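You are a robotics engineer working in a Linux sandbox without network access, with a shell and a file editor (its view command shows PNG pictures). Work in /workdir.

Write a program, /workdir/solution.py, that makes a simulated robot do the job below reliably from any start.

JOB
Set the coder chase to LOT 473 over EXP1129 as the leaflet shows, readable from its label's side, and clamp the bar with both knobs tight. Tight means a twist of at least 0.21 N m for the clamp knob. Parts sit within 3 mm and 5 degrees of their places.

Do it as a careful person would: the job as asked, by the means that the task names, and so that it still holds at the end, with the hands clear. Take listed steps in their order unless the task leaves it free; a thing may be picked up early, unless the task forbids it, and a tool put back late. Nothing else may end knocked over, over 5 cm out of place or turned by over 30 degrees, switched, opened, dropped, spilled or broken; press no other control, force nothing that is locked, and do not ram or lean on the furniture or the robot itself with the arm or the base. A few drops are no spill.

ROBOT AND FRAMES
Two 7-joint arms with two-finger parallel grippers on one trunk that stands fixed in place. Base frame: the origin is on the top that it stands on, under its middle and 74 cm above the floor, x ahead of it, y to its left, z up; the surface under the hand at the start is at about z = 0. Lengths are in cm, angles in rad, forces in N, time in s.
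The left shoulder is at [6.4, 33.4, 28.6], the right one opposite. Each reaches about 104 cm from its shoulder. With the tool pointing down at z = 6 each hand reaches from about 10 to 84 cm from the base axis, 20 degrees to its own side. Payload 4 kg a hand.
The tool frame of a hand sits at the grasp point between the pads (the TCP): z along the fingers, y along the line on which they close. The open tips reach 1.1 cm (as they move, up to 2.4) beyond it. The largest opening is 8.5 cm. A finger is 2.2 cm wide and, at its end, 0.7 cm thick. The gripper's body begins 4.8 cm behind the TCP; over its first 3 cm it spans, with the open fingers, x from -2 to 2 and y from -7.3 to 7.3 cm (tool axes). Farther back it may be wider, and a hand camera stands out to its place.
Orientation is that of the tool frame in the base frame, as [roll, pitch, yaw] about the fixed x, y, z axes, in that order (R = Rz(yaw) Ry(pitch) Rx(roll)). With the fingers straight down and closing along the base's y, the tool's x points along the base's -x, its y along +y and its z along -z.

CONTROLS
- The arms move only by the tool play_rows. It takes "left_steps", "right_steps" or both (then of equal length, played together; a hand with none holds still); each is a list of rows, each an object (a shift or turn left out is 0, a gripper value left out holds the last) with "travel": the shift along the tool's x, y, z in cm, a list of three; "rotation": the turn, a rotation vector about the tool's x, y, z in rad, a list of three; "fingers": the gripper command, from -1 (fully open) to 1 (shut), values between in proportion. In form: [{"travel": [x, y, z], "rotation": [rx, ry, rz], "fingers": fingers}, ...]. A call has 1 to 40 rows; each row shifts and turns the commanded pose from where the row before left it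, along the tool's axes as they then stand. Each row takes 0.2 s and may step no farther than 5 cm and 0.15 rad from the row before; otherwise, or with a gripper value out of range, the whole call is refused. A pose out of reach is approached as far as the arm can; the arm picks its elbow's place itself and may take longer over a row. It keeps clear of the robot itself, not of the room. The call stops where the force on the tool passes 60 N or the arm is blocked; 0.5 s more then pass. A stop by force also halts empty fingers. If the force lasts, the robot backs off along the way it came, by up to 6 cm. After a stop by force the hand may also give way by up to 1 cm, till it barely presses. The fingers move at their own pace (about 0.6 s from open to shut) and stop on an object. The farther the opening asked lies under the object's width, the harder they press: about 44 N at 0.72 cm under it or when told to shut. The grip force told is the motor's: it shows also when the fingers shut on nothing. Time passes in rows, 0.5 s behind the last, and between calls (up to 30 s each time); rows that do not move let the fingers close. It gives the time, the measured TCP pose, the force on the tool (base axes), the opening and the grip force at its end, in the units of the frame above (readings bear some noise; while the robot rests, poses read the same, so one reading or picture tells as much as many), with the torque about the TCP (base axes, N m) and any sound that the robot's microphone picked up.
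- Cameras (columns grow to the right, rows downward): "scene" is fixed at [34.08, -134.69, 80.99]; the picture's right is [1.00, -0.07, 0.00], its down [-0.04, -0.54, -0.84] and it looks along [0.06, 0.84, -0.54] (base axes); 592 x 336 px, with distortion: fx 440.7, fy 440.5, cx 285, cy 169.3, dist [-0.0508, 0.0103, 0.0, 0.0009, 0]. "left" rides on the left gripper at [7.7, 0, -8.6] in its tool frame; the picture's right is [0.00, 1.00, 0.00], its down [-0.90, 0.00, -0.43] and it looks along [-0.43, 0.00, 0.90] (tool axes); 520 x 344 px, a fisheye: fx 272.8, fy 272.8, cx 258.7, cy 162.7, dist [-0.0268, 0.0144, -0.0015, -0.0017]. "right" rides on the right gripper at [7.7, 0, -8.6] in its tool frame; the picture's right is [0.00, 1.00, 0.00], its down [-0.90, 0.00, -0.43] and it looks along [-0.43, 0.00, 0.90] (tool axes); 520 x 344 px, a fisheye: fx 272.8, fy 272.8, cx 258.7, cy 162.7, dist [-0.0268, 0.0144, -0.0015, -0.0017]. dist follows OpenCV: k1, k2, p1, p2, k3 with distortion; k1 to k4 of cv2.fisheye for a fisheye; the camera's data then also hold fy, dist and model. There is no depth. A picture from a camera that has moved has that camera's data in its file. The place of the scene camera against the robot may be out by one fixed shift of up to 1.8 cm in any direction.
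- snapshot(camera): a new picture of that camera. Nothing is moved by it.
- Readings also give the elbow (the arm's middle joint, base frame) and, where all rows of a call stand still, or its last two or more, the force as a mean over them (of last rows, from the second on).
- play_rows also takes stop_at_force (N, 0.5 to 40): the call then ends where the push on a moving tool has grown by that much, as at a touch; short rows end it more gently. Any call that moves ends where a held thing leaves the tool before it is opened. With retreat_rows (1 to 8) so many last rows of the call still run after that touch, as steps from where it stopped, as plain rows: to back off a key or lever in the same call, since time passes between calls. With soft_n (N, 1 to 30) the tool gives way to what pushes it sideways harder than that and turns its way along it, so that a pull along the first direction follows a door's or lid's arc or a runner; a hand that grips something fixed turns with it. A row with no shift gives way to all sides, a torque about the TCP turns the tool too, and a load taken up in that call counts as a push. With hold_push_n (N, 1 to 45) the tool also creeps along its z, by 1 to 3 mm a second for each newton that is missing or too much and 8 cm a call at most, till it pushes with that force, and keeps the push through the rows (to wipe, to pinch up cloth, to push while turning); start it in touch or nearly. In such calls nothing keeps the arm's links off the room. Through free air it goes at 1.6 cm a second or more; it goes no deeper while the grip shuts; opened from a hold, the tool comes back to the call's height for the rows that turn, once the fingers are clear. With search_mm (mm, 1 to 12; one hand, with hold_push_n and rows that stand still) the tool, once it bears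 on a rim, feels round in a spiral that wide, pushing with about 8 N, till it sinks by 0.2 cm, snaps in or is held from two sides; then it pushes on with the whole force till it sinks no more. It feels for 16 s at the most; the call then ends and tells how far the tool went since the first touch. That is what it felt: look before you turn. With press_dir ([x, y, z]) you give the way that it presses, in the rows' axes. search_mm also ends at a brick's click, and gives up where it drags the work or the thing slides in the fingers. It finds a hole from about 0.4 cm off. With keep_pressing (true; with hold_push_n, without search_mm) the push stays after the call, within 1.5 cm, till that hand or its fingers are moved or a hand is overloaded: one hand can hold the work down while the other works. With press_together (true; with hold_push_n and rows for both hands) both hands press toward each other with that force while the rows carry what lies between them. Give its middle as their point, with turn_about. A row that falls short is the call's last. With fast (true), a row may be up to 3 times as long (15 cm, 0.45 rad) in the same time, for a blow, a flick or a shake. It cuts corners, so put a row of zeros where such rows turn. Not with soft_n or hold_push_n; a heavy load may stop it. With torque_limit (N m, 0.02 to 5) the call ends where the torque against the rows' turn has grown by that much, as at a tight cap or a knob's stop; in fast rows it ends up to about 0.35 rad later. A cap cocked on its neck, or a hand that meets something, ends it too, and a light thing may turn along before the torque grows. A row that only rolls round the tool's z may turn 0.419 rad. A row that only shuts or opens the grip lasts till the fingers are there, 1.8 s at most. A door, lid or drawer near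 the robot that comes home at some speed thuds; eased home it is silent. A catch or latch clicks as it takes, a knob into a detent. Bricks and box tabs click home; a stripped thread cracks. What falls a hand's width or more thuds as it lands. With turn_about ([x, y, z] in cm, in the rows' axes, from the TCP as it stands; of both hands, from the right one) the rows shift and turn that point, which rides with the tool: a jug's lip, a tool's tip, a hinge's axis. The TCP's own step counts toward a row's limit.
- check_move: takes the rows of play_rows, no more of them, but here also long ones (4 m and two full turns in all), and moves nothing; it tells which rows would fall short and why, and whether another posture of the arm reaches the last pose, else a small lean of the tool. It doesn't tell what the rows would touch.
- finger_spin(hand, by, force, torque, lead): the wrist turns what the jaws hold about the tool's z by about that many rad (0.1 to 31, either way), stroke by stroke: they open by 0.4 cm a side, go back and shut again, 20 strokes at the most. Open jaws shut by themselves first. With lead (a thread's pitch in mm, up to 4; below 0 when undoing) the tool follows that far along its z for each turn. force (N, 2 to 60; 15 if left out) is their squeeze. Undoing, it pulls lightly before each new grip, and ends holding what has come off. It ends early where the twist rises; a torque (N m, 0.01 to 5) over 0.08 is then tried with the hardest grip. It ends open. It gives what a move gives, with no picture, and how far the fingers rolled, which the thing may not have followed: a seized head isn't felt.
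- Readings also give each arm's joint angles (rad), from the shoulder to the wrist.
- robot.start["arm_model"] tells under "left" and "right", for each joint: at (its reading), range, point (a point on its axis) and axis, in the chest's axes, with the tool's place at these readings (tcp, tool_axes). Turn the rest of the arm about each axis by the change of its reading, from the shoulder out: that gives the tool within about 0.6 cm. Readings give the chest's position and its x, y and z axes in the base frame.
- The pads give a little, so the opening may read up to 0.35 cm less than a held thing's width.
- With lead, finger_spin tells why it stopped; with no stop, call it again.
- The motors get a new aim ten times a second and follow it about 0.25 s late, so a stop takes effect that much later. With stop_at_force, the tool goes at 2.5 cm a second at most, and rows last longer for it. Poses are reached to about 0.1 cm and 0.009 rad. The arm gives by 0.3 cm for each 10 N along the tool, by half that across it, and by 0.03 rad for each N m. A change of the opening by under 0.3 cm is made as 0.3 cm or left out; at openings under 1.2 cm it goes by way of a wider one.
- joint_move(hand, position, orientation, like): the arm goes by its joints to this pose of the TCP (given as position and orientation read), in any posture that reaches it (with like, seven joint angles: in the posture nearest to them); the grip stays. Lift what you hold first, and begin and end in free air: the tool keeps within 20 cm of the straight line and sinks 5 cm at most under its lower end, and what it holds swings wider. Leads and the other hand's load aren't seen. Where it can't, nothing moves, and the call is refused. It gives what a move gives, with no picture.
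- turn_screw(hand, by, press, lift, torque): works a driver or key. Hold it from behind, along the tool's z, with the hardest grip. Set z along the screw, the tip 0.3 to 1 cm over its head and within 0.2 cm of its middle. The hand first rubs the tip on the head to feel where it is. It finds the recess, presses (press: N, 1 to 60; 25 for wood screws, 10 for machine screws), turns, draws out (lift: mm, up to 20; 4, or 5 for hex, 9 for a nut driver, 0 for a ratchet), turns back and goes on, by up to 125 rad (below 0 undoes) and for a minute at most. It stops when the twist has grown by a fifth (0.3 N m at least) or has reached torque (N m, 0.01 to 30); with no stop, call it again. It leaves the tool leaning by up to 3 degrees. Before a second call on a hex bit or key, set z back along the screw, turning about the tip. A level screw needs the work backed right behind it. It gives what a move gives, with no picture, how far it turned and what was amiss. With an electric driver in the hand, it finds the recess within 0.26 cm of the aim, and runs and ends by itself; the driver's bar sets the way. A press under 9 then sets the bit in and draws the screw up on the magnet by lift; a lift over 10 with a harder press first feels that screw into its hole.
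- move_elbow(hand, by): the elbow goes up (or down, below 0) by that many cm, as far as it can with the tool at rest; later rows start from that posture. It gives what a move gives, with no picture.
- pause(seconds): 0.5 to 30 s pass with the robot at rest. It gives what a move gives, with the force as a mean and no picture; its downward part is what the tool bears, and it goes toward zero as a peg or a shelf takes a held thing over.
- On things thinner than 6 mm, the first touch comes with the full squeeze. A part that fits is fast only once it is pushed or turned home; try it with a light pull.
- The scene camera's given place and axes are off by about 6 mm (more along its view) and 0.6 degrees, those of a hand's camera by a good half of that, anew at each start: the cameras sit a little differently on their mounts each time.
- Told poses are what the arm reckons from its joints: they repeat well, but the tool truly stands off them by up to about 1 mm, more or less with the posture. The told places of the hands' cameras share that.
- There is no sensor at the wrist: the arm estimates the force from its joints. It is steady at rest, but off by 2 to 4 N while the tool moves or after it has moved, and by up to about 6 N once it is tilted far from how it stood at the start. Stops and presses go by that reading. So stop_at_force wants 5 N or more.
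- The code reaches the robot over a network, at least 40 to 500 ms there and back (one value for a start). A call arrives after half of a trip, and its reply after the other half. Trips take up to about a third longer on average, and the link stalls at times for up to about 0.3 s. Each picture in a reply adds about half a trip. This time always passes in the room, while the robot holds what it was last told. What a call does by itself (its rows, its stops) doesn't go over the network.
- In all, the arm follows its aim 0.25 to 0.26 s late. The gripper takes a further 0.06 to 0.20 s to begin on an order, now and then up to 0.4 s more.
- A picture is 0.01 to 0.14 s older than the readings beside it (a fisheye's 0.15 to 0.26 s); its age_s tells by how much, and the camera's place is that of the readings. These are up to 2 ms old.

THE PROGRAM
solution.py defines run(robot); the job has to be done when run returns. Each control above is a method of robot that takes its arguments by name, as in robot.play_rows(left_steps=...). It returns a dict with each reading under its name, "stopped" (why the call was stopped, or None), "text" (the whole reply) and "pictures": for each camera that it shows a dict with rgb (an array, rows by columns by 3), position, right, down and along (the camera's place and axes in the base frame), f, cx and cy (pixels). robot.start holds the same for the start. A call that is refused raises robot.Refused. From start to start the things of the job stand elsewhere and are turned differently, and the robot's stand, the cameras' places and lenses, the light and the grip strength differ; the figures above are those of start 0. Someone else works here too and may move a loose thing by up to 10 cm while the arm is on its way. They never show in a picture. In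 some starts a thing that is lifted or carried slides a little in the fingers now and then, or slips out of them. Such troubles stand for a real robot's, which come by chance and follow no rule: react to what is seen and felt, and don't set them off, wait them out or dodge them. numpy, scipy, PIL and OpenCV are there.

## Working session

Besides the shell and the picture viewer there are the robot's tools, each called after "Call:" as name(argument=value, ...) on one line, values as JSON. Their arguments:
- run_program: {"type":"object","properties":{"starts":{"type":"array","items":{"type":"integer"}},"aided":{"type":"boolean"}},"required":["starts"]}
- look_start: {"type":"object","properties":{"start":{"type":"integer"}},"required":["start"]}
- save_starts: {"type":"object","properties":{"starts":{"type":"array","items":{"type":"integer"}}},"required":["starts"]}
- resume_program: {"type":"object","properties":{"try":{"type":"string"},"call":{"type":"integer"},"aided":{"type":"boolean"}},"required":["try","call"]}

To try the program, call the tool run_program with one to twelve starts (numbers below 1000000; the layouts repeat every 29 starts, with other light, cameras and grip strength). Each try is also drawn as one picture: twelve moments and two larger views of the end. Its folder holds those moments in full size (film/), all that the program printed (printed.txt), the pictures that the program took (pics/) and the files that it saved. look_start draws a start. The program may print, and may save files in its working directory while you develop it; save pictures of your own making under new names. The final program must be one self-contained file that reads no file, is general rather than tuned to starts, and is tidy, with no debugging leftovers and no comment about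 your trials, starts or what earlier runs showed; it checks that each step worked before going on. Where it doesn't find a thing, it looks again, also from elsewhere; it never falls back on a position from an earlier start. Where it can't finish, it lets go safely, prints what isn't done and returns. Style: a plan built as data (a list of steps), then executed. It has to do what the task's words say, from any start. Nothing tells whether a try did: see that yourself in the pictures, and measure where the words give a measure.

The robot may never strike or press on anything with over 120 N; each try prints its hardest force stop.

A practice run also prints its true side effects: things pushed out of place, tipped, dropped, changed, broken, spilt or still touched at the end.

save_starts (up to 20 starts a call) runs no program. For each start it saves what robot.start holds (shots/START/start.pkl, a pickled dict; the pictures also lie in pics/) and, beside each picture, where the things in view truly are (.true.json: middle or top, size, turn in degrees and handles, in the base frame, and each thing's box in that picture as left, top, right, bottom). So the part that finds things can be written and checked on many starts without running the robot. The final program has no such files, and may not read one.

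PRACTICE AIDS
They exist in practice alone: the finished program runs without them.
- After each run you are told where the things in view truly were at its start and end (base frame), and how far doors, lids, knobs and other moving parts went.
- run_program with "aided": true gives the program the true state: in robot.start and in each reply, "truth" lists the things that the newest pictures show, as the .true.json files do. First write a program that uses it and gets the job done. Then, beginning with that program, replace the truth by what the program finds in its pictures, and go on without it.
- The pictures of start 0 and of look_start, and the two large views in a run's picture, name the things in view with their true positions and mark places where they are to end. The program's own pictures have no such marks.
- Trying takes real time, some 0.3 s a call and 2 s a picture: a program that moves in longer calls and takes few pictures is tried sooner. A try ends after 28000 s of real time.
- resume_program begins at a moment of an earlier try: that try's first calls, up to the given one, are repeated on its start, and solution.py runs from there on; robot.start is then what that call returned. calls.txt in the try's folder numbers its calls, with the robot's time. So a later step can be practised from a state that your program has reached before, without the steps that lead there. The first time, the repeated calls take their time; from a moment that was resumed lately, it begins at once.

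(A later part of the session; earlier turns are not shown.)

Call:
run_program(starts=[5,24])

```text
start 5: the program ran to its end; ended at 328 s after 261 calls; force stops 0; side effects: none; picture: runs/016_start5/film.png
truly, at the start (base frame, cm): coder chase middle [28.8, -31.7, 3.4], turned -12.0 degrees; letter l type block middle [58.6, -38.1, 1.9], turned -23.0 degrees; letter o type block middle [31.4, 5.8, 1.9], turned -39.0 degrees; letter t type block middle [39.7, -47.9, 1.9], turned -151.0 degrees; four type block middle [41.3, -11.3, 1.9], turned -47.0 degrees; seven type block middle [28.9, -56.5, 1.9], turned -42.0 degrees; three type block middle [8.9, -24.1, 1.9], turned 139.0 degrees; letter e type block middle [59.2, -56.5, 1.9], turned -16.0 degrees; letter x type block middle [13.1, 2.4, 1.9], turned -164.0 degrees; letter p type block middle [71.6, -42.3, 1.9], turned 30.0 degrees; one type block middle [33.7, -14.4, 1.9], turned -54.0 degrees; one type block middle [71.9, -35.3, 1.9], turned -114.0 degrees; two type block middle [32.6, -6.4, 1.9], turned -141.0 degrees; nine type block middle [43.5, -40.1, 1.9], turned 91.0 degrees; clamp bar middle [51.4, -23.9, 0.5], turned -28.0 degrees; clamp knob middle [24.6, 5.1, 1.0], turned -85.0 degrees
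truly, at the end (base frame, cm): coder chase middle [28.8, -31.7, 3.4], turned -12.0 degrees; letter l type block middle [58.6, -38.1, 1.9], turned -23.0 degrees; letter o type block middle [31.4, 5.8, 1.9], turned -39.0 degrees; letter t type block middle [39.7, -47.9, 1.9], turned -151.0 degrees; four type block middle [41.3, -11.3, 1.9], turned -47.0 degrees; seven type block middle [28.9, -56.5, 1.9], turned -42.0 degrees; three type block middle [8.9, -24.1, 1.9], turned 139.0 degrees; letter e type block middle [59.2, -56.5, 1.9], turned -16.0 degrees; letter x type block middle [13.1, 2.4, 1.9], turned -164.0 degrees; letter p type block middle [71.6, -42.3, 1.9], turned 30.0 degrees; one type block middle [33.7, -14.4, 1.9], turned -54.0 degrees; one type block middle [71.9, -35.3, 1.9], turned -114.0 degrees; two type block middle [32.6, -6.4, 1.9], turned -141.0 degrees; nine type block middle [43.5, -40.1, 1.9], turned 91.0 degrees; clamp bar middle [28.8, -31.7, 4.7], turned -13.0 degrees; clamp knob middle [23.1, 10.0, 1.0], turned -85.0 degrees
tighten the left knob: left hand would fall short: row 11 (row 11: the arm would meet the other arm; short by 1.2 cm and 0.0 rad; no clear posture reaches the last pose from here; it does with the tool turned by [-0.262, -0.017, 0.0] rad about the base axes)
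tighten the left knob: left hand would fall short: row 12 (row 12: the arm would meet the other arm; short by 0.9 cm and 0.017 rad; no clear posture reaches the last pose from here; it does with the tool turned by [-0.262, -0.017, 0.0] rad about the base axes)
tighten the left knob: left hand would fall short: row 12 (row 12: the arm would meet the other arm; short by 0.9 cm and 0.0 rad; no clear posture reaches the last pose from here; it does with the tool turned by [-0.262, -0.017, 0.0] rad about the base axes)
tighten the left knob: left hand would fall short: row 12 (row 12: the arm would meet the other arm; short by 1.3 cm and 0.017 rad; no clear posture reaches the last pose from here; it does with the tool turned by [-0.262, -0.017, 0.0] rad about the base axes)
tighten the left knob: left hand would fall short: row 12 (row 12: the arm would meet the other arm; short by 1.1 cm and 0.0 rad; no clear posture reaches the last pose from here; it does with the tool turned by [-0.262, -0.017, 0.0] rad about the base axes)
tighten the left knob: left hand would fall short: row 12 (row 12: the arm would meet the other arm; short by 1.1 cm and 0.017 rad; no clear posture reaches the last pose from here; it does with the tool turned by [-0.262, -0.017, 0.0] rad about the base axes)
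tighten the left knob: left hand would fall short: row 12 (row 12: the arm would meet the other arm; short by 1.4 cm and 0.0 rad; no clear posture reaches the last pose from here; it does with the tool turned by [-0.262, -0.017, 0.0] rad about the base axes)
tighten the left knob: left hand would fall short: row 12 (row 12: the arm would meet the other arm; short by 0.9 cm and 0.017 rad; no clear posture reaches the last pose from here; it does with the tool turned by [-0.262, -0.017, 0.0] rad about the base axes)
Not done: tighten the left knob; tighten the right knob; clear the hands

start 24: the program ran to its end; ended at 1054 s after 540 calls; force stops 0; side effects: none; picture: runs/016_start24/film.png
truly, at the start (base frame, cm): coder chase middle [13.9, 2.6, 3.4], turned 86.0 degrees; letter l type block middle [28.3, -10.7, 1.9], turned 14.0 degrees; letter o type block middle [29.8, 16.4, 1.9], turned 35.0 degrees; letter t type block middle [38.2, -21.0, 1.9], turned 21.0 degrees; four type block middle [33.3, 35.7, 1.9], turned -81.0 degrees; seven type block middle [36.0, -30.2, 1.9], turned -13.0 degrees; three type block middle [12.1, 26.1, 1.9], turned -109.0 degrees; letter e type block middle [7.7, -14.9, 1.9], turned 101.0 degrees; letter x type block middle [4.6, 16.1, 1.9], turned -165.0 degrees; letter p type block middle [12.5, -16.2, 1.9], turned -61.0 degrees; one type block middle [24.3, 7.9, 1.9], turned -45.0 degrees; one type block middle [30.0, -34.3, 1.9], turned 27.0 degrees; two type block middle [37.7, 30.6, 1.9], turned -178.0 degrees; nine type block middle [1.7, -14.4, 1.9], turned -97.0 degrees; clamp bar middle [36.8, 5.4, 0.5], turned 77.0 degrees; clamp knob middle [44.7, 24.9, 1.0], turned -149.0 degrees
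truly, at the end (base frame, cm): coder chase middle [13.9, 3.0, 3.4], turned 86.0 degrees; letter l type block middle [28.3, -10.7, 1.9], turned 14.0 degrees; letter o type block middle [29.8, 16.4, 1.9], turned 35.0 degrees; letter t type block middle [38.2, -21.0, 1.9], turned 21.0 degrees; four type block middle [33.3, 35.7, 1.9], turned -81.0 degrees; seven type block middle [36.0, -30.2, 1.9], turned -13.0 degrees; three type block middle [12.1, 26.1, 1.9], turned -109.0 degrees; letter e type block middle [7.7, -14.9, 1.9], turned 101.0 degrees; letter x type block middle [4.6, 16.1, 1.9], turned -165.0 degrees; letter p type block middle [12.5, -16.2, 1.9], turned -61.0 degrees; one type block middle [24.3, 7.9, 1.9], turned -45.0 degrees; one type block middle [30.0, -34.3, 1.9], turned 27.0 degrees; two type block middle [37.7, 30.6, 1.9], turned -178.0 degrees; nine type block middle [1.7, -14.4, 1.9], turned -97.0 degrees; clamp bar middle [13.9, 3.0, 4.7], turned 86.0 degrees; clamp knob middle [13.2, -7.2, 6.2], turned 126.0 degrees
tighten the left knob: the knob is not tight
tighten the left knob: the knob does not go into its place
tighten the left knob: the knob does not go into its place
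tighten the left knob: the knob does not go into its place
tighten the left knob: the knob does not go into its place
tighten the left knob: the knob does not go into its place
tighten the left knob: the knob does not go into its place
tighten the left knob: the knob does not go into its place
Not done: tighten the left knob; tighten the right knob; clear the hands
```

```bash
cd /workdir; cat > dev/lg <<'E'
#!/bin/bash
grep -v "^new\|^# .* snap\|^  fit type\|move_elbow" /workdir/runs/$1/log.txt | sed -E 's/\((left|right) hand\): the force on the tool changed by as much as was asked//; s/, /,/g; s/-0\.0\b/0/g; s/\b0\.0\b/0/g' | cut -c1-${2:-200}
E
chmod +x dev/lg; dev/lg 016_start24 | awk '/^stroke/{n++; if(n>6 && n%6) next} {print}' | head -75; dev/lg 016_start5 | head -45
```

```text
===== 0 find the parts 0 call 0
# 3 joint_move {'hand': 'left'}  9.4
chase [14.5,2.5,2.7,86.0] 112.311
bar [37.0,5.5,1.0,78.0] 104.313
===== 14 lay the bar over the studs 72.8 call 34
mount right [-0.132,0.017,0.205,-0.257,-0.044,-0.259] [13.975,2.704,2.618,-0.07,0.04,86.501] 0.942
  bar met [0.986,1.0,1.0]
  fit bar  1.0
take right the bar [-0.052,0.217,0,0,0,-1.263] [36.777,5.494,1.0,76.737] 0 5.0 [3.2,0,1.602,180.0,0,0]
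feel [0.059,-0.015,0.052,-0.091,-0.172,0.247] [1.4,0,1.2]
gripped 2.96 30.1
  bar met [0.895,0.981,0.562]
  fit bar  0.981
held [-0.205,-0.012,-0.059,0.075,-0.004,0.345]
  bar met [0.5,0.804,0.062]
  fit bar  0.804
load [-0.036,0.01,-0.285,0.049,-2.852,-0.125]
chase fit [0.026,-0.015,0.011,-0.003,0.004,-0.001] [0.812,1.0,0.952]
# 62 play_rows {'stop_at_force': 8.0} stopped in row 2  110.0
feel [-0.101,0.002,-2.731,0.08,0.236,0.162] [1.4,-2.4,-1.4]
# 63 play_rows {'hold_push_n': 6,'search_mm': 4,'press_dir': [0.04698269807777461,-0.0015908941551350392,0.9988944364331598]} stopped in row 2 (right hand): it sank and bears again,or is held from two
searched [-0.173,-0.032,0.006,0.014,-0.28,-0.011] [('stopped','stopped in row 2 (right hand): it sank and bears again,or is held from two sides; the commanded pose is now the measured one'),('time',11
  bar met [0.135,0.99,0.5]
  fit bar  0.99
seated [0.005,0.016,0.105,0.006,-0.078,-0.055] True
===== 15 tighten the left knob 117.9 call 67
take right the knob [0.296,0.556,0,0,0,0] [44.664,24.974,1.9,120.0] 0.917 5.0 [0,0,1.132,180.0,0,0]
feel [0.025,0.009,-0.068,-0.206,-0.172,0.022] [1.3,-0.9,-0.1]
gripped 3.08 29.6
  fit knob  0.958
held [-0.109,0.009,-0.049,0.11,-0.155,-0.043]
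  fit knob  0.708
load [-0.161,0.007,-0.263,-0.017,0.293,0]
chase fit [-0.046,0.023,0.013,-0.027,-0.018,-0.085] [0.827,1.0,1.0]
# 83 play_rows {'stop_at_force': 8.0} stopped in row 2  136.8
feel [0.112,0.024,-0.793,-0.02,0.051,-0.162] [0.8,-0.8,2.1]
# 84 play_rows {'hold_push_n': 6,'search_mm': 4,'press_dir': [-0.001999998666666786,-0.0015926497311821003,0.9999967317307424]} stopped in row 2 (right hand): it sank and bears again,or is held from t
searched [-0.111,-0.095,0.257,0.037,-0.58,-0.105] [('stopped','stopped in row 2 (right hand): it sank and bears again,or is held from two sides; the commanded pose is now the measured one'),('time',14
stroke 1.259 0 3.04 -0.14 [4.0,-1.0,-0.5] -0.26 [-0.039,0.086,-0.02]
stroke 2.521 0 3.04 -0.05 [3.8,2.5,1.4] -0.25 [0.014,0.075,0.06]
stroke 3.771 0 3.04 -0.05 [2.5,5.4,-0.4] -0.283 [0.044,0.103,0.02]
stroke 5.023 0 3.0 -0.1 [2.1,3.1,-0.8] -0.309 [-0.066,0.044,0.081]
stroke 6.282 0 2.96 -0.01 [3.6,3.6,0.5] -0.337 [0.008,0.103,0.07]
stroke 7.538 0 2.96 -0.11 [5.4,5.4,0.7] -0.354 [0.061,0.092,0.09]
stroke 15.075 0 2.96 -0.06 [4.9,11.0,0.4] -0.445 [0.019,0.061,0.28]
stroke 22.61 0 2.96 -0.08 [5.7,13.5,2.0] -0.489 [-0.063,0.008,0.401]
stroke 30.153 0 2.96 0.03 [4.1,13.1,0.3] -0.499 [0.032,-0.125,0.7]
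stroke 37.703 0 2.96 -0.03 [7.6,-3.3,0] -0.513 [0.046,-0.158,0.72]
stroke 45.237 0 2.96 -0.03 [7.0,-23.6,9.3] -0.524 [-0.291,-0.415,0.692]
stroke 52.778 0 2.96 -0.01 [-0.3,-4.6,2.8] -0.522 [-0.049,0.132,0.761]
  fit knob  0.958
seated [0.02,-0.002,-0.881,-0.003,0.005,0] True
forget the knob [13.376,-7.638,7.548,146.52]
TROUBLE the knob is not tight
take right the knob [-0.241,-0.116,0,0,0,0] [27.928,-1.441,1.9,-60.0] 0.792 5.0 [0,0,1.132,180.0,0,0]
feel [0.006,0.048,0.082,0.091,0.115,0.39] [0.4,-0.5,1.7]
gripped 3.04 30.0
  fit knob  1.0
held [-0.017,-0.005,0.037,-0.24,0.117,0.378]
  fit knob  0.833
load [-0.102,0.003,-0.143,-0.019,0.392,0]
chase fit [0.385,-0.052,-0.007,0.002,0.026,-0.473] [0.894,0.5,1.0]
# 247 play_rows {'stop_at_force': 8.0} stopped in row 2  422.9
feel [0.037,-0.037,-1.441,0.045,-0.306,0.057] [1.5,-0.6,0.6]
searched [0.061,-0.103,-1.121,0.15,0.099,0.857] [('stopped',None),('time',439.9),('the right tool went since the first touch',[0.08,0.02,-0.01])]
  fit knob  0.625
load [-0.209,-0.001,-0.159,0.015,-0.112,0]
chase fit [0.049,0.08,-0.006,-0.001,0.017,0.144] [0.891,0.625,1.0]
# 254 play_rows {'stop_at_force': 8.0} stopped in row 2  444.4
feel [-0.012,-0.056,-1.266,-0.096,-0.031,0.085] [2.3,-1.0,2.0]
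searched [0.048,-0.194,-0.955,0.196,0.138,-0.488] [('stopped',None),('time',461.6),('the right tool went since the first touch',[0.1,0.07,-0.01])]
  fit knob  0.583
load [-0.084,0.001,-0.099,0.002,0.339,0]
chase fit [-0.043,-0.007,-0.007,0.001,0.017,-0.016] [0.857,0.625,1.0]
# 261 play_rows {'stop_at_force': 8.0} stopped in row 2  466.2
===== 0 find the parts 0 call 0
# 5 joint_move {'hand': 'right'}  6.9
chase [29.0,-32.0,2.7,-12.0] 108.801
bar [51.0,-24.0,1.0,152.0] 103.146
===== 14 lay the bar over the studs 113.2 call 57
mount left [-0.209,-0.237,0.437,0.03,0.6,-0.317] [28.91,-31.664,2.678,-0.106,-0.159,-12.373] 0.946
  bar met [0.932,1.0,1.0]
  fit bar  1.0
take left the bar [-0.287,-0.229,0,0,0,-0.119] [51.361,-23.932,1.0,151.881] 0 5.0 [1.8,0,1.602,180.0,0,0]
feel [0.022,-0.007,0.032,-0.207,-0.228,-0.412] [2.1,-0.9,-0.3]
gripped 2.96 44.4
  bar met [0.925,1.0,0.938]
  fit bar  1.0
held [-0.061,-0.022,0.026,0.18,-0.275,-0.331]
  bar met [0.452,0.883,0.312]
  fit bar  0.883
load [-0.015,0.008,-0.475,0.009,-2.373,0.287]
chase fit [-0.029,0.033,0.01,0.007,-0.005,-0.141] [1.0,1.0,0.926]
feel [-0.013,-0.08,-0.166,-0.106,-0.385,0.001] [1.1,-0.3,2.3]
  bar met [0.216,0.99,0.656]
  fit bar  0.99
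seated [-0.018,-0.043,0.123,-0.005,0.058,0.028] True
===== 15 tighten the left knob 161.7 call 91
take left the knob [0.182,-0.221,0,0,0,0] [24.662,5.196,1.9,-30.0] 0.917 5.0 [0,0,1.132,180.0,0,0]
feel [-0.055,-0.031,0.012,-0.091,-0.115,0.309] [0.8,-0.1,0.5]
gripped 3.08 44.8
  fit knob  0.875
held [0.004,-0.054,0.008,-0.034,-0.032,0.304]
# 102 left  row 11: the arm would meet the other arm; short by 1.2 cm and 0 rad; no clear posture reaches the 
TROUBLE left hand would fall short: row 11 (row 11: the arm would meet the other arm; short by 1.2 cm and 0 rad; no clear posture reaches the last pose from here; it does with the tool turned by [-0.2
  fit knob  0.875
load [-0.027,0.005,-0.039,0.015,0.634,0]
# 109 play_rows {'stop_at_force': 6} stopped in row 8  183.5
feel [0.034,0.119,-0.276,0.065,0.086,0.304] [2.0,0,0.6]
take left the knob [0.125,-0.073,0,0,0,0] [23.102,9.897,1.9,-15.0] 0.917 5.0 [0,0,1.132,180.0,0,0]
feel [0.007,0.109,-0.018,-0.206,0.115,-0.103] [-0.2,-0.9,0.1]
gripped 3.08 44.6
  fit knob  0.917
held [-0.089,-0.03,0.014,0.114,0.166,-0.086]
# 123 left  row 12: the arm would meet the other arm; short by 0.9 cm and 0.017 rad; no clear posture reaches th
TROUBLE left hand would fall short: row 12 (row 12: the arm would meet the other arm; short by 0.9 cm and 0.017 rad; no clear posture reaches the last pose from here; it does with the tool turned by [
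  fit knob  1.0
load [-0.027,0.005,-0.024,-0.001,0.565,0]
# 130 play_rows {'stop_at_force': 6} stopped in row 8  203.7
feel [0.083,0.068,-0.296,-0.264,0.3,-0.027] [1.7,-0.4,2.1]
```

```bash
cd /workdir && ls && ls dev tmp && wc -l dev/p*.py && cat dev/build.sh && cat dev/x.py && cat dev/wrap.py
```

```text
dev
pics
runs
shots
solution.py
start0
tmp
dev:
base.py
build.sh
ex1.py
ex2.py
ex3.py
ex4.py
ex5.py
ex6.py
lg
load.py
mock.py
p0_head.py
p1_geom.py
p2_arm.py
p3_picture.py
p4_room.py
p5_parts.py
p6_hand.py
p7_cell.py
p8_grips.py
p9_job.py
wrap.py
x.py

tmp:
a.png
a.py
all.py
b.png
close.pkl
g1.py
g2.py
g3.py
held.py
m.py
m0.png
m12.png
m18.png
m2.py
m24.png
m3.py
m6.png
o1
o2
p5_old.py
rooms.pkl
s0_left.png
s0_right.png
s0_scene.png
signs.pkl
v.png
   18 dev/p0_head.py
  118 dev/p1_geom.py
  123 dev/p2_arm.py
  278 dev/p3_picture.py
   75 dev/p4_room.py
  312 dev/p5_parts.py
  240 dev/p6_hand.py
  215 dev/p7_cell.py
  149 dev/p8_grips.py
  277 dev/p9_job.py
 1805 total
#!/bin/bash
# dev/build.sh final  -> tidy file;  dev/build.sh [extra.py] -> with recorder
cd /workdir
if [ "$1" = final ]; then cat dev/p[0-9]*.py | grep -v '#D$' > solution.py; else cat dev/p[0-9]*.py "$@" dev/wrap.py > solution.py; fi
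python3 -c "import ast;ast.parse(open('solution.py').read())"; wc -l solution.py

ONLY=[0,14,15,16,17]
import pickle,time,os
_run=run
_LOG=open('log.txt','w');_N=[0]
def D(*a):
    print(*[np.round(x,3).tolist() if isinstance(x,(np.ndarray,float)) else x for x in a],file=_LOG,flush=True)
def xyy(T): return np.array([T[0,3],T[1,3],T[2,3],math.degrees(yaw_of(T))])
def six(T): return np.r_[T[:3,3],np.degrees(turn_vector(T[:3,:3]))]
RESUME=globals().get('RESUME');ONLY=globals().get('ONLY')
def SKIP(cell,index):
    if RESUME:
        if index<RESUME[1]: return True
        if index==RESUME[1]:
            class U(pickle.Unpickler):
                def persistent_load(s,k): return {'robot':cell.robot,'cell':cell,'bank':cell.bank}.get(k) if k in('robot','cell','bank') else globals()[k]
            vars(cell).update(U(open(f'/workdir/runs/{RESUME[0]}/state{index}.pkl','rb')).load())
            cell.readings=cell.robot.start if 'left_position' in cell.robot.start else cell.readings
    if ONLY and index not in ONLY: return True
    D('=====',index,PLAN[index][0],cell.readings['time'],'call',_N[0])
    if index:
        class P(pickle.Pickler):
            def persistent_id(s,o):
                if o is cell.robot: return 'robot'
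                if o is cell: return 'cell'
                if o is cell.bank: return 'bank'
                if isinstance(o,type) and globals().get(o.__name__) is o and o.__module__==Cell.__module__: return o.__name__
        d=dict(vars(cell));d['pictures']=[];d['readings']={k:v for k,v in cell.readings.items() if k!='pictures'}
        keep=[h.last_picture for h in cell.hands]
        for h in cell.hands:
            h.last_picture=p=copy.copy(h.last_picture);p.rgb=np.zeros(p.rgb.shape[:2]+(0,));p.blue=p.light=None
        P(open(f'state{index}.pkl','wb')).dump(d)
        for h,p in zip(cell.hands,keep): h.last_picture=p
def run(robot):
    rec=[];t0=time.time()
    def pack(r):
        r=dict(r)
        if r.get('pictures'): r['pictures']={c:{**d,'rgb':cv2.imencode('.png',d['rgb'])[1]} for c,d in r['pictures'].items()}
        return r
    class R:
        start=robot.start; Refused=robot.Refused
        def __getattr__(s,k):
            def f(**a):
                _N[0]+=1
                try: r=getattr(robot,k)(**a)
                except robot.Refused as e:
                    rec.append((k,a,str(e)));D('#',len(rec),k,'REFUSED',e);raise
                rec.append((k,a,pack(r)))
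                if r.get('sound') or r.get('sounds'): D('#',len(rec),'SOUND',r.get('sound') or r.get('sounds'))
                if k=='check_move':
                    if 'fall short' in r['text']: D('#',len(rec),r['text'][:5],r['text'].split('(',1)[-1][:100])
                elif k=='snapshot': D('#',len(rec),'snap',a['camera'])
                elif k!='play_rows' or r.get('stopped'): D('#',len(rec),k,{x:y for x,y in a.items() if 'steps' not in x and x not in('position','orientation','like')},(r.get('stopped') or '').split('; the commanded')[0][:160],r.get('time'))
                return r
            return f
    r=R()
    if RESUME:
        r.start={**pickle.load(open(f'/workdir/runs/{RESUME[0]}/rec.pkl','rb'))['start'],**{k:v for k,v in robot.start.items() if k not in('pictures','arm_model')}}
        r.start['pictures']={c:{**d,'rgb':cv2.imdecode(d['rgb'],1)} for c,d in r.start['pictures'].items()}
    try: _run(r)
    finally:
        D('real',round(time.time()-t0),'cpu',round(time.process_time()))
        pickle.dump({'start':pack(r.start),'rec':rec},open('rec.pkl','wb'))
```

```bash
cd /workdir && cat dev/p0_head.py dev/p1_geom.py dev/p2_arm.py
```

```text
"""Set the coder chase to LOT 473 over EXP1129 and clamp the bar with both knobs.

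Lengths are in cm, angles in rad, forces in N.  The job is the list PLAN at the end of this file.
"""
import collections
import contextlib
import copy
import heapq
import itertools
import math
from dataclasses import dataclass, field

import cv2
import numpy as np
from scipy.ndimage import map_coordinates
from scipy.optimize import least_squares
from scipy.spatial.transform import Rotation

# ---------------------------------------------------------------- geometry

UP = np.array([0.0, 0.0, 1.0])


class Trouble(Exception):
    """A step did not work out."""


def wrap(angle):
    return (angle + math.pi) % (2 * math.pi) - math.pi


def turn(rotvec):
    return Rotation.from_rotvec(rotvec).as_matrix()


def turn_vector(matrix):
    return Rotation.from_matrix(matrix).as_rotvec()


def frame(position=(0, 0, 0), rotvec=(0, 0, 0)):
    """A 4 x 4 pose."""
    pose = np.eye(4)
    pose[:3, :3], pose[:3, 3] = turn(np.array(rotvec, float)), position
    return pose


def flat(x, y, yaw, z=0.0):
    """The pose of something that stands level."""
    return frame((x, y, z), (0, 0, yaw))


def yaw_of(pose):
    return math.atan2(pose[1, 0], pose[0, 0])


def inverse(pose):
    return np.linalg.inv(pose)


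def apply(pose, points):
    return np.asarray(points, float) @ pose[:3, :3].T + pose[:3, 3]


def shifted(pose, shift):
    """The pose moved along the base axes."""
    return frame(shift) @ pose


def raised(pose, height):
    return shifted(pose, (0, 0, height))


def apart(a, b):
    """Distance and angle between two poses."""
    return np.linalg.norm(a[:3, 3] - b[:3, 3]), np.linalg.norm(turn_vector(a[:3, :3].T @ b[:3, :3]))


def between(a, b, share):
    """The pose part of the straight way from a to b."""
    step = inverse(a) @ b
    return a @ frame(step[:3, 3] * share, turn_vector(step[:3, :3]) * share)


def pointing_down(x, y, z, yaw, lean=0.0):
    """A tool pose with the camera toward yaw, leaning about the line on which the fingers close."""
    return flat(x, y, yaw, z) @ frame(rotvec=(math.pi, 0, 0)) @ frame(rotvec=(0, lean, 0))


@dataclass
class Box:
    pose: np.ndarray
    half: np.ndarray

    def distance(self, points):
        beyond = np.abs((points - self.pose[:3, 3]) @ self.pose[:3, :3]) - self.half
        return np.linalg.norm(np.maximum(beyond, 0), axis=-1) + np.minimum(beyond.max(axis=-1), 0)

    def hides(self, eye, points):
        """Whether the box lies between the eye and each point."""
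        start = (eye - self.pose[:3, 3]) @ self.pose[:3, :3]
        way = (points - eye) @ self.pose[:3, :3]
        way = np.where(np.abs(way) < 1e-9, 1e-9, way)
        a, b = (-self.half - start) / way, (self.half - start) / way
        enter, leave = np.minimum(a, b).max(axis=-1), np.maximum(a, b).min(axis=-1)
        return (enter < leave) & (enter < 0.998) & (leave > 0)


def box(pose, low, high):
    """A box between two corners that are given in the axes of pose."""
    low, high = np.array(low, float), np.array(high, float)
    return Box(pose @ frame((low + high) / 2), (high - low) / 2)


@dataclass
class Rod:
    a: np.ndarray
    b: np.ndarray
    radius: float

    def distance(self, points):
        way = self.b - self.a
        share = np.clip((points - self.a) @ way / max(way @ way, 1e-9), 0, 1)
        return np.linalg.norm(points - self.a - share[..., None] * way, axis=-1) - self.radius

    def hides(self, eye, points):
        sight, way, gap = points - eye, self.b - self.a, eye - self.a
        ss, sw, sg = (sight * sight).sum(-1), sight @ way, sight @ gap
        share = np.clip((ss * (way @ gap) - sw * sg) / np.maximum(ss * (way @ way) - sw * sw, 1e-9), 0, 1)
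        along = np.clip((sw * share - sg) / ss, 0, 1)
        return self.distance(eye + along[..., None] * sight) < 0


def rod(a, b, radius):
    return Rod(np.array(a, float), np.array(b, float), radius)


# ---------------------------------------------------------------- the robot's body

FULL_OPENING = 8.5
MAST = [rod((0, 0, 9), (-16, 0, 74), 2.3), rod((-16, 0, 74), (-16, 0, 92), 3.0),
        rod((0, 0, 0), (0, 0, 4), 4.6), box(np.eye(4), (-11.5, -3.2, 8.5), (8.2, 3.2, 13))]
PALM = np.array([(0, 0, -9.5, 4.1), (0, 0, -13, 4.1), (0, 0, -17, 4.1), (0, 0, -21, 4.1), (0, 0, -26, 4.6),
                 (7.7, 0, -10.2, 2.4), (4.8, 0, -12, 1.6), (-4.4, 0, -11.5, 2.3),
                 (5.6, -3, -17, 2.3), (5.6, 0, -17, 2.3), (5.6, 3, -17, 2.3)])


def tip_reach(opening):
    """How far the finger tips stand beyond the TCP: they swing forward as they close."""
    return math.sqrt(5.712 ** 2 - (min(opening, FULL_OPENING) / 2 - 0.49) ** 2) - 3.24


def hand_balls(opening):
    """Balls (x, y, z, radius) in the tool's axes that cover the hand."""
    tip, half, balls = tip_reach(opening), opening / 2, []
    for side in (-1, 1):
        balls += [(x, side * (half + 0.35), tip - back, 0.4) for x in (-0.75, 0, 0.75) for back in (0.4, 1.1)]
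        balls += [(x, side * (half + 0.6), tip - 2.3, 0.8) for x in (-0.45, 0.45)]
        balls += [(0, side * (half + 1.2), tip - 4.6, 1.7), (0, side * (0.55 * half + 3.0), -5.5, 2.0)]
    return np.vstack([balls, PALM])


def finger_boxes(tool, opening):
    """What the fingers and their links cover in the hand's own pictures."""
    tip, half, boxes = tip_reach(opening), opening / 2, [box(tool, (-2.2, -4.5, -9), (2.2, 4.5, -4.6))]
    for side in (-1, 1):
        for width, inner, outer, near, far in ((1.2, -0.05, 0.9, 0.1, -1.5), (1.2, -0.05, 1.5, -1.5, -3.9),
                                               (2.0, -0.2, 3.6, -3.4, -9)):
            low, high = sorted((side * (half + inner), side * (half + outer)))
            boxes.append(box(tool, (-width, low, tip + far), (width, high, tip + near)))
    return boxes


class Arm:
    """The links of one arm, for postures with the elbow straight above the line from shoulder to wrist."""

    def __init__(self, name, start):
        model = start["arm_model"][name]
        points, axes = np.array(model["point"]), np.array(model["axis"])
        tcp = np.array(model["tcp"])
        for j, angle in enumerate(model["at"]):
            back = turn(-axes[j] / np.linalg.norm(axes[j]) * angle)
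            points[j + 1:] = (points[j + 1:] - points[j]) @ back.T + points[j]
            axes[j + 1:] = axes[j + 1:] @ back.T
            tcp = back @ (tcp - points[j]) + points[j]
        self.name = name
        self.signs = np.sign(axes.sum(axis=1))
        self.limits = np.array(model["range"])
        self.shoulder = np.array([*points[0, :2], points[1, 2]]) + start["chest position"]
        self.upper, self.fore = points[3, 2] - points[1, 2], points[5, 2] - points[3, 2]
        self.hand = tcp[2] - points[5, 2]

    def posture(self, tools):
        """Joint angles, elbows, wrists and the room left to the joints' ends, for an array of tool poses."""
        wrists = tools[:, :3, 3] - self.hand * tools[:, :3, 2]
        way = wrists - self.shoulder
        length, out = np.linalg.norm(way, axis=1), np.hypot(way[:, 0], way[:, 1])
        bend = (length ** 2 - self.upper ** 2 - self.fore ** 2) / (2 * self.upper * self.fore)
        q = np.zeros((len(tools), 7))
        q[:, 0], q[:, 3] = np.arctan2(way[:, 1], way[:, 0]), np.arccos(np.clip(bend, -1, 1))
        q[:, 1] = np.arctan2(out, way[:, 2]) - np.arctan2(self.fore * np.sin(q[:, 3]),
                                                          self.upper + self.fore * np.cos(q[:, 3]))
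        forearm = Rotation.from_euler("ZY", np.c_[q[:, 0], q[:, 1] + q[:, 3]]).as_matrix()
        rest = forearm.transpose(0, 2, 1) @ tools[:, :3, :3] * (-1, -1, 1)
        side = np.where(rest[:, 0, 2] < 0, -1, 1)
        q[:, 4] = np.arctan2(side * rest[:, 1, 2], side * rest[:, 0, 2])
        q[:, 5] = side * np.arccos(np.clip(rest[:, 2, 2], -1, 1))
        q[:, 6] = np.arctan2(side * rest[:, 2, 1], -side * rest[:, 2, 0])
        elbows = self.shoulder + self.upper * np.c_[np.sin(q[:, 1]) * np.cos(q[:, 0]),
                                                    np.sin(q[:, 1]) * np.sin(q[:, 0]), np.cos(q[:, 1])]
        q *= self.signs
        room = np.minimum(q - self.limits[:, 0], self.limits[:, 1] - q) - (0.2, 0.1, 0, 0.015, 0.1, 0.08, 0.1)
        room[:, 3] = np.minimum(room[:, 3], q[:, 3] - 0.25)
        return q, elbows, wrists, room.min(axis=1)

    def link_balls(self, elbows, wrists):
        """Centres and radii of the balls that cover the upper arm and the forearm."""
        shares = np.linspace(0, 1, 7)[None, :, None]
        upper = self.shoulder + (elbows[:, None] - self.shoulder) * shares[:, 2:]
        fore = elbows[:, None] + (wrists - elbows)[:, None] * shares[:, 1:]
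        return np.concatenate([upper, fore], axis=1), np.array([6, 6, 6, 6.5, 7, 6, 5.5, 5, 5, 5, 5.5])

    def column(self):
        return [rod((*self.shoulder[:2], 0), self.shoulder - 12 * UP, 4.8),
                rod(self.shoulder - 10 * UP, self.shoulder, 6.0)]

    def solids(self, tool, elbow):
        """The arm as it stands in the way of the other one, or of a camera."""
        wrist = tool[:3, 3] - self.hand * tool[:3, 2]
        return self.column() + [rod(self.shoulder, elbow, 6.0), rod(elbow, wrist, 5.5),
                                rod(wrist, apply(tool, (0, 0, -10)), 5.0)]

    def polar(self, tool):
        """A tool pose as the wrist's bearing, distance and height, the hand's spin and its tilt."""
        way = tool[:3, 3] - self.hand * tool[:3, 2] - self.shoulder
        bearing = math.atan2(way[1], way[0])
        axes = turn(-bearing * UP) @ tool[:3, :3]
        pivot = np.cross(-UP, axes[:, 2])
        tilt = pivot * math.acos(np.clip(-axes[2, 2], -1, 1)) / max(np.linalg.norm(pivot), 1e-9)
        return np.array([bearing, math.hypot(*way[:2]), way[2], yaw_of(turn(-tilt) @ axes), *tilt[:2]])

    def from_polar(self, values):
        """The tool poses for an array of polar values."""
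        bearing, out, height, spin = values[:, :4].T
        zero = np.zeros(len(values))
        axes = (Rotation.from_rotvec(np.c_[zero, zero, bearing]) * Rotation.from_rotvec(np.c_[values[:, 4:], zero])
                * Rotation.from_rotvec(np.c_[zero, zero, spin])).as_matrix() * (1, -1, -1)
        tools = np.tile(np.eye(4), (len(values), 1, 1))
        tools[:, :3, :3] = axes
        tools[:, :3, 3] = (self.shoulder + np.c_[out * np.cos(bearing), out * np.sin(bearing), height]
                           + self.hand * axes[:, :, 2])
        return tools

    def sweep(self, a, b):
        """Tool poses, close together, on the way round the shoulder between two polar values."""
        steps = np.abs(b - a) * (max(a[1], b[1]) + 8, 1, 1, 12, 30, 30)
        count = int(np.linalg.norm(steps) / 2.0) + 2
        return self.from_polar(np.linspace(a, b, count))
```

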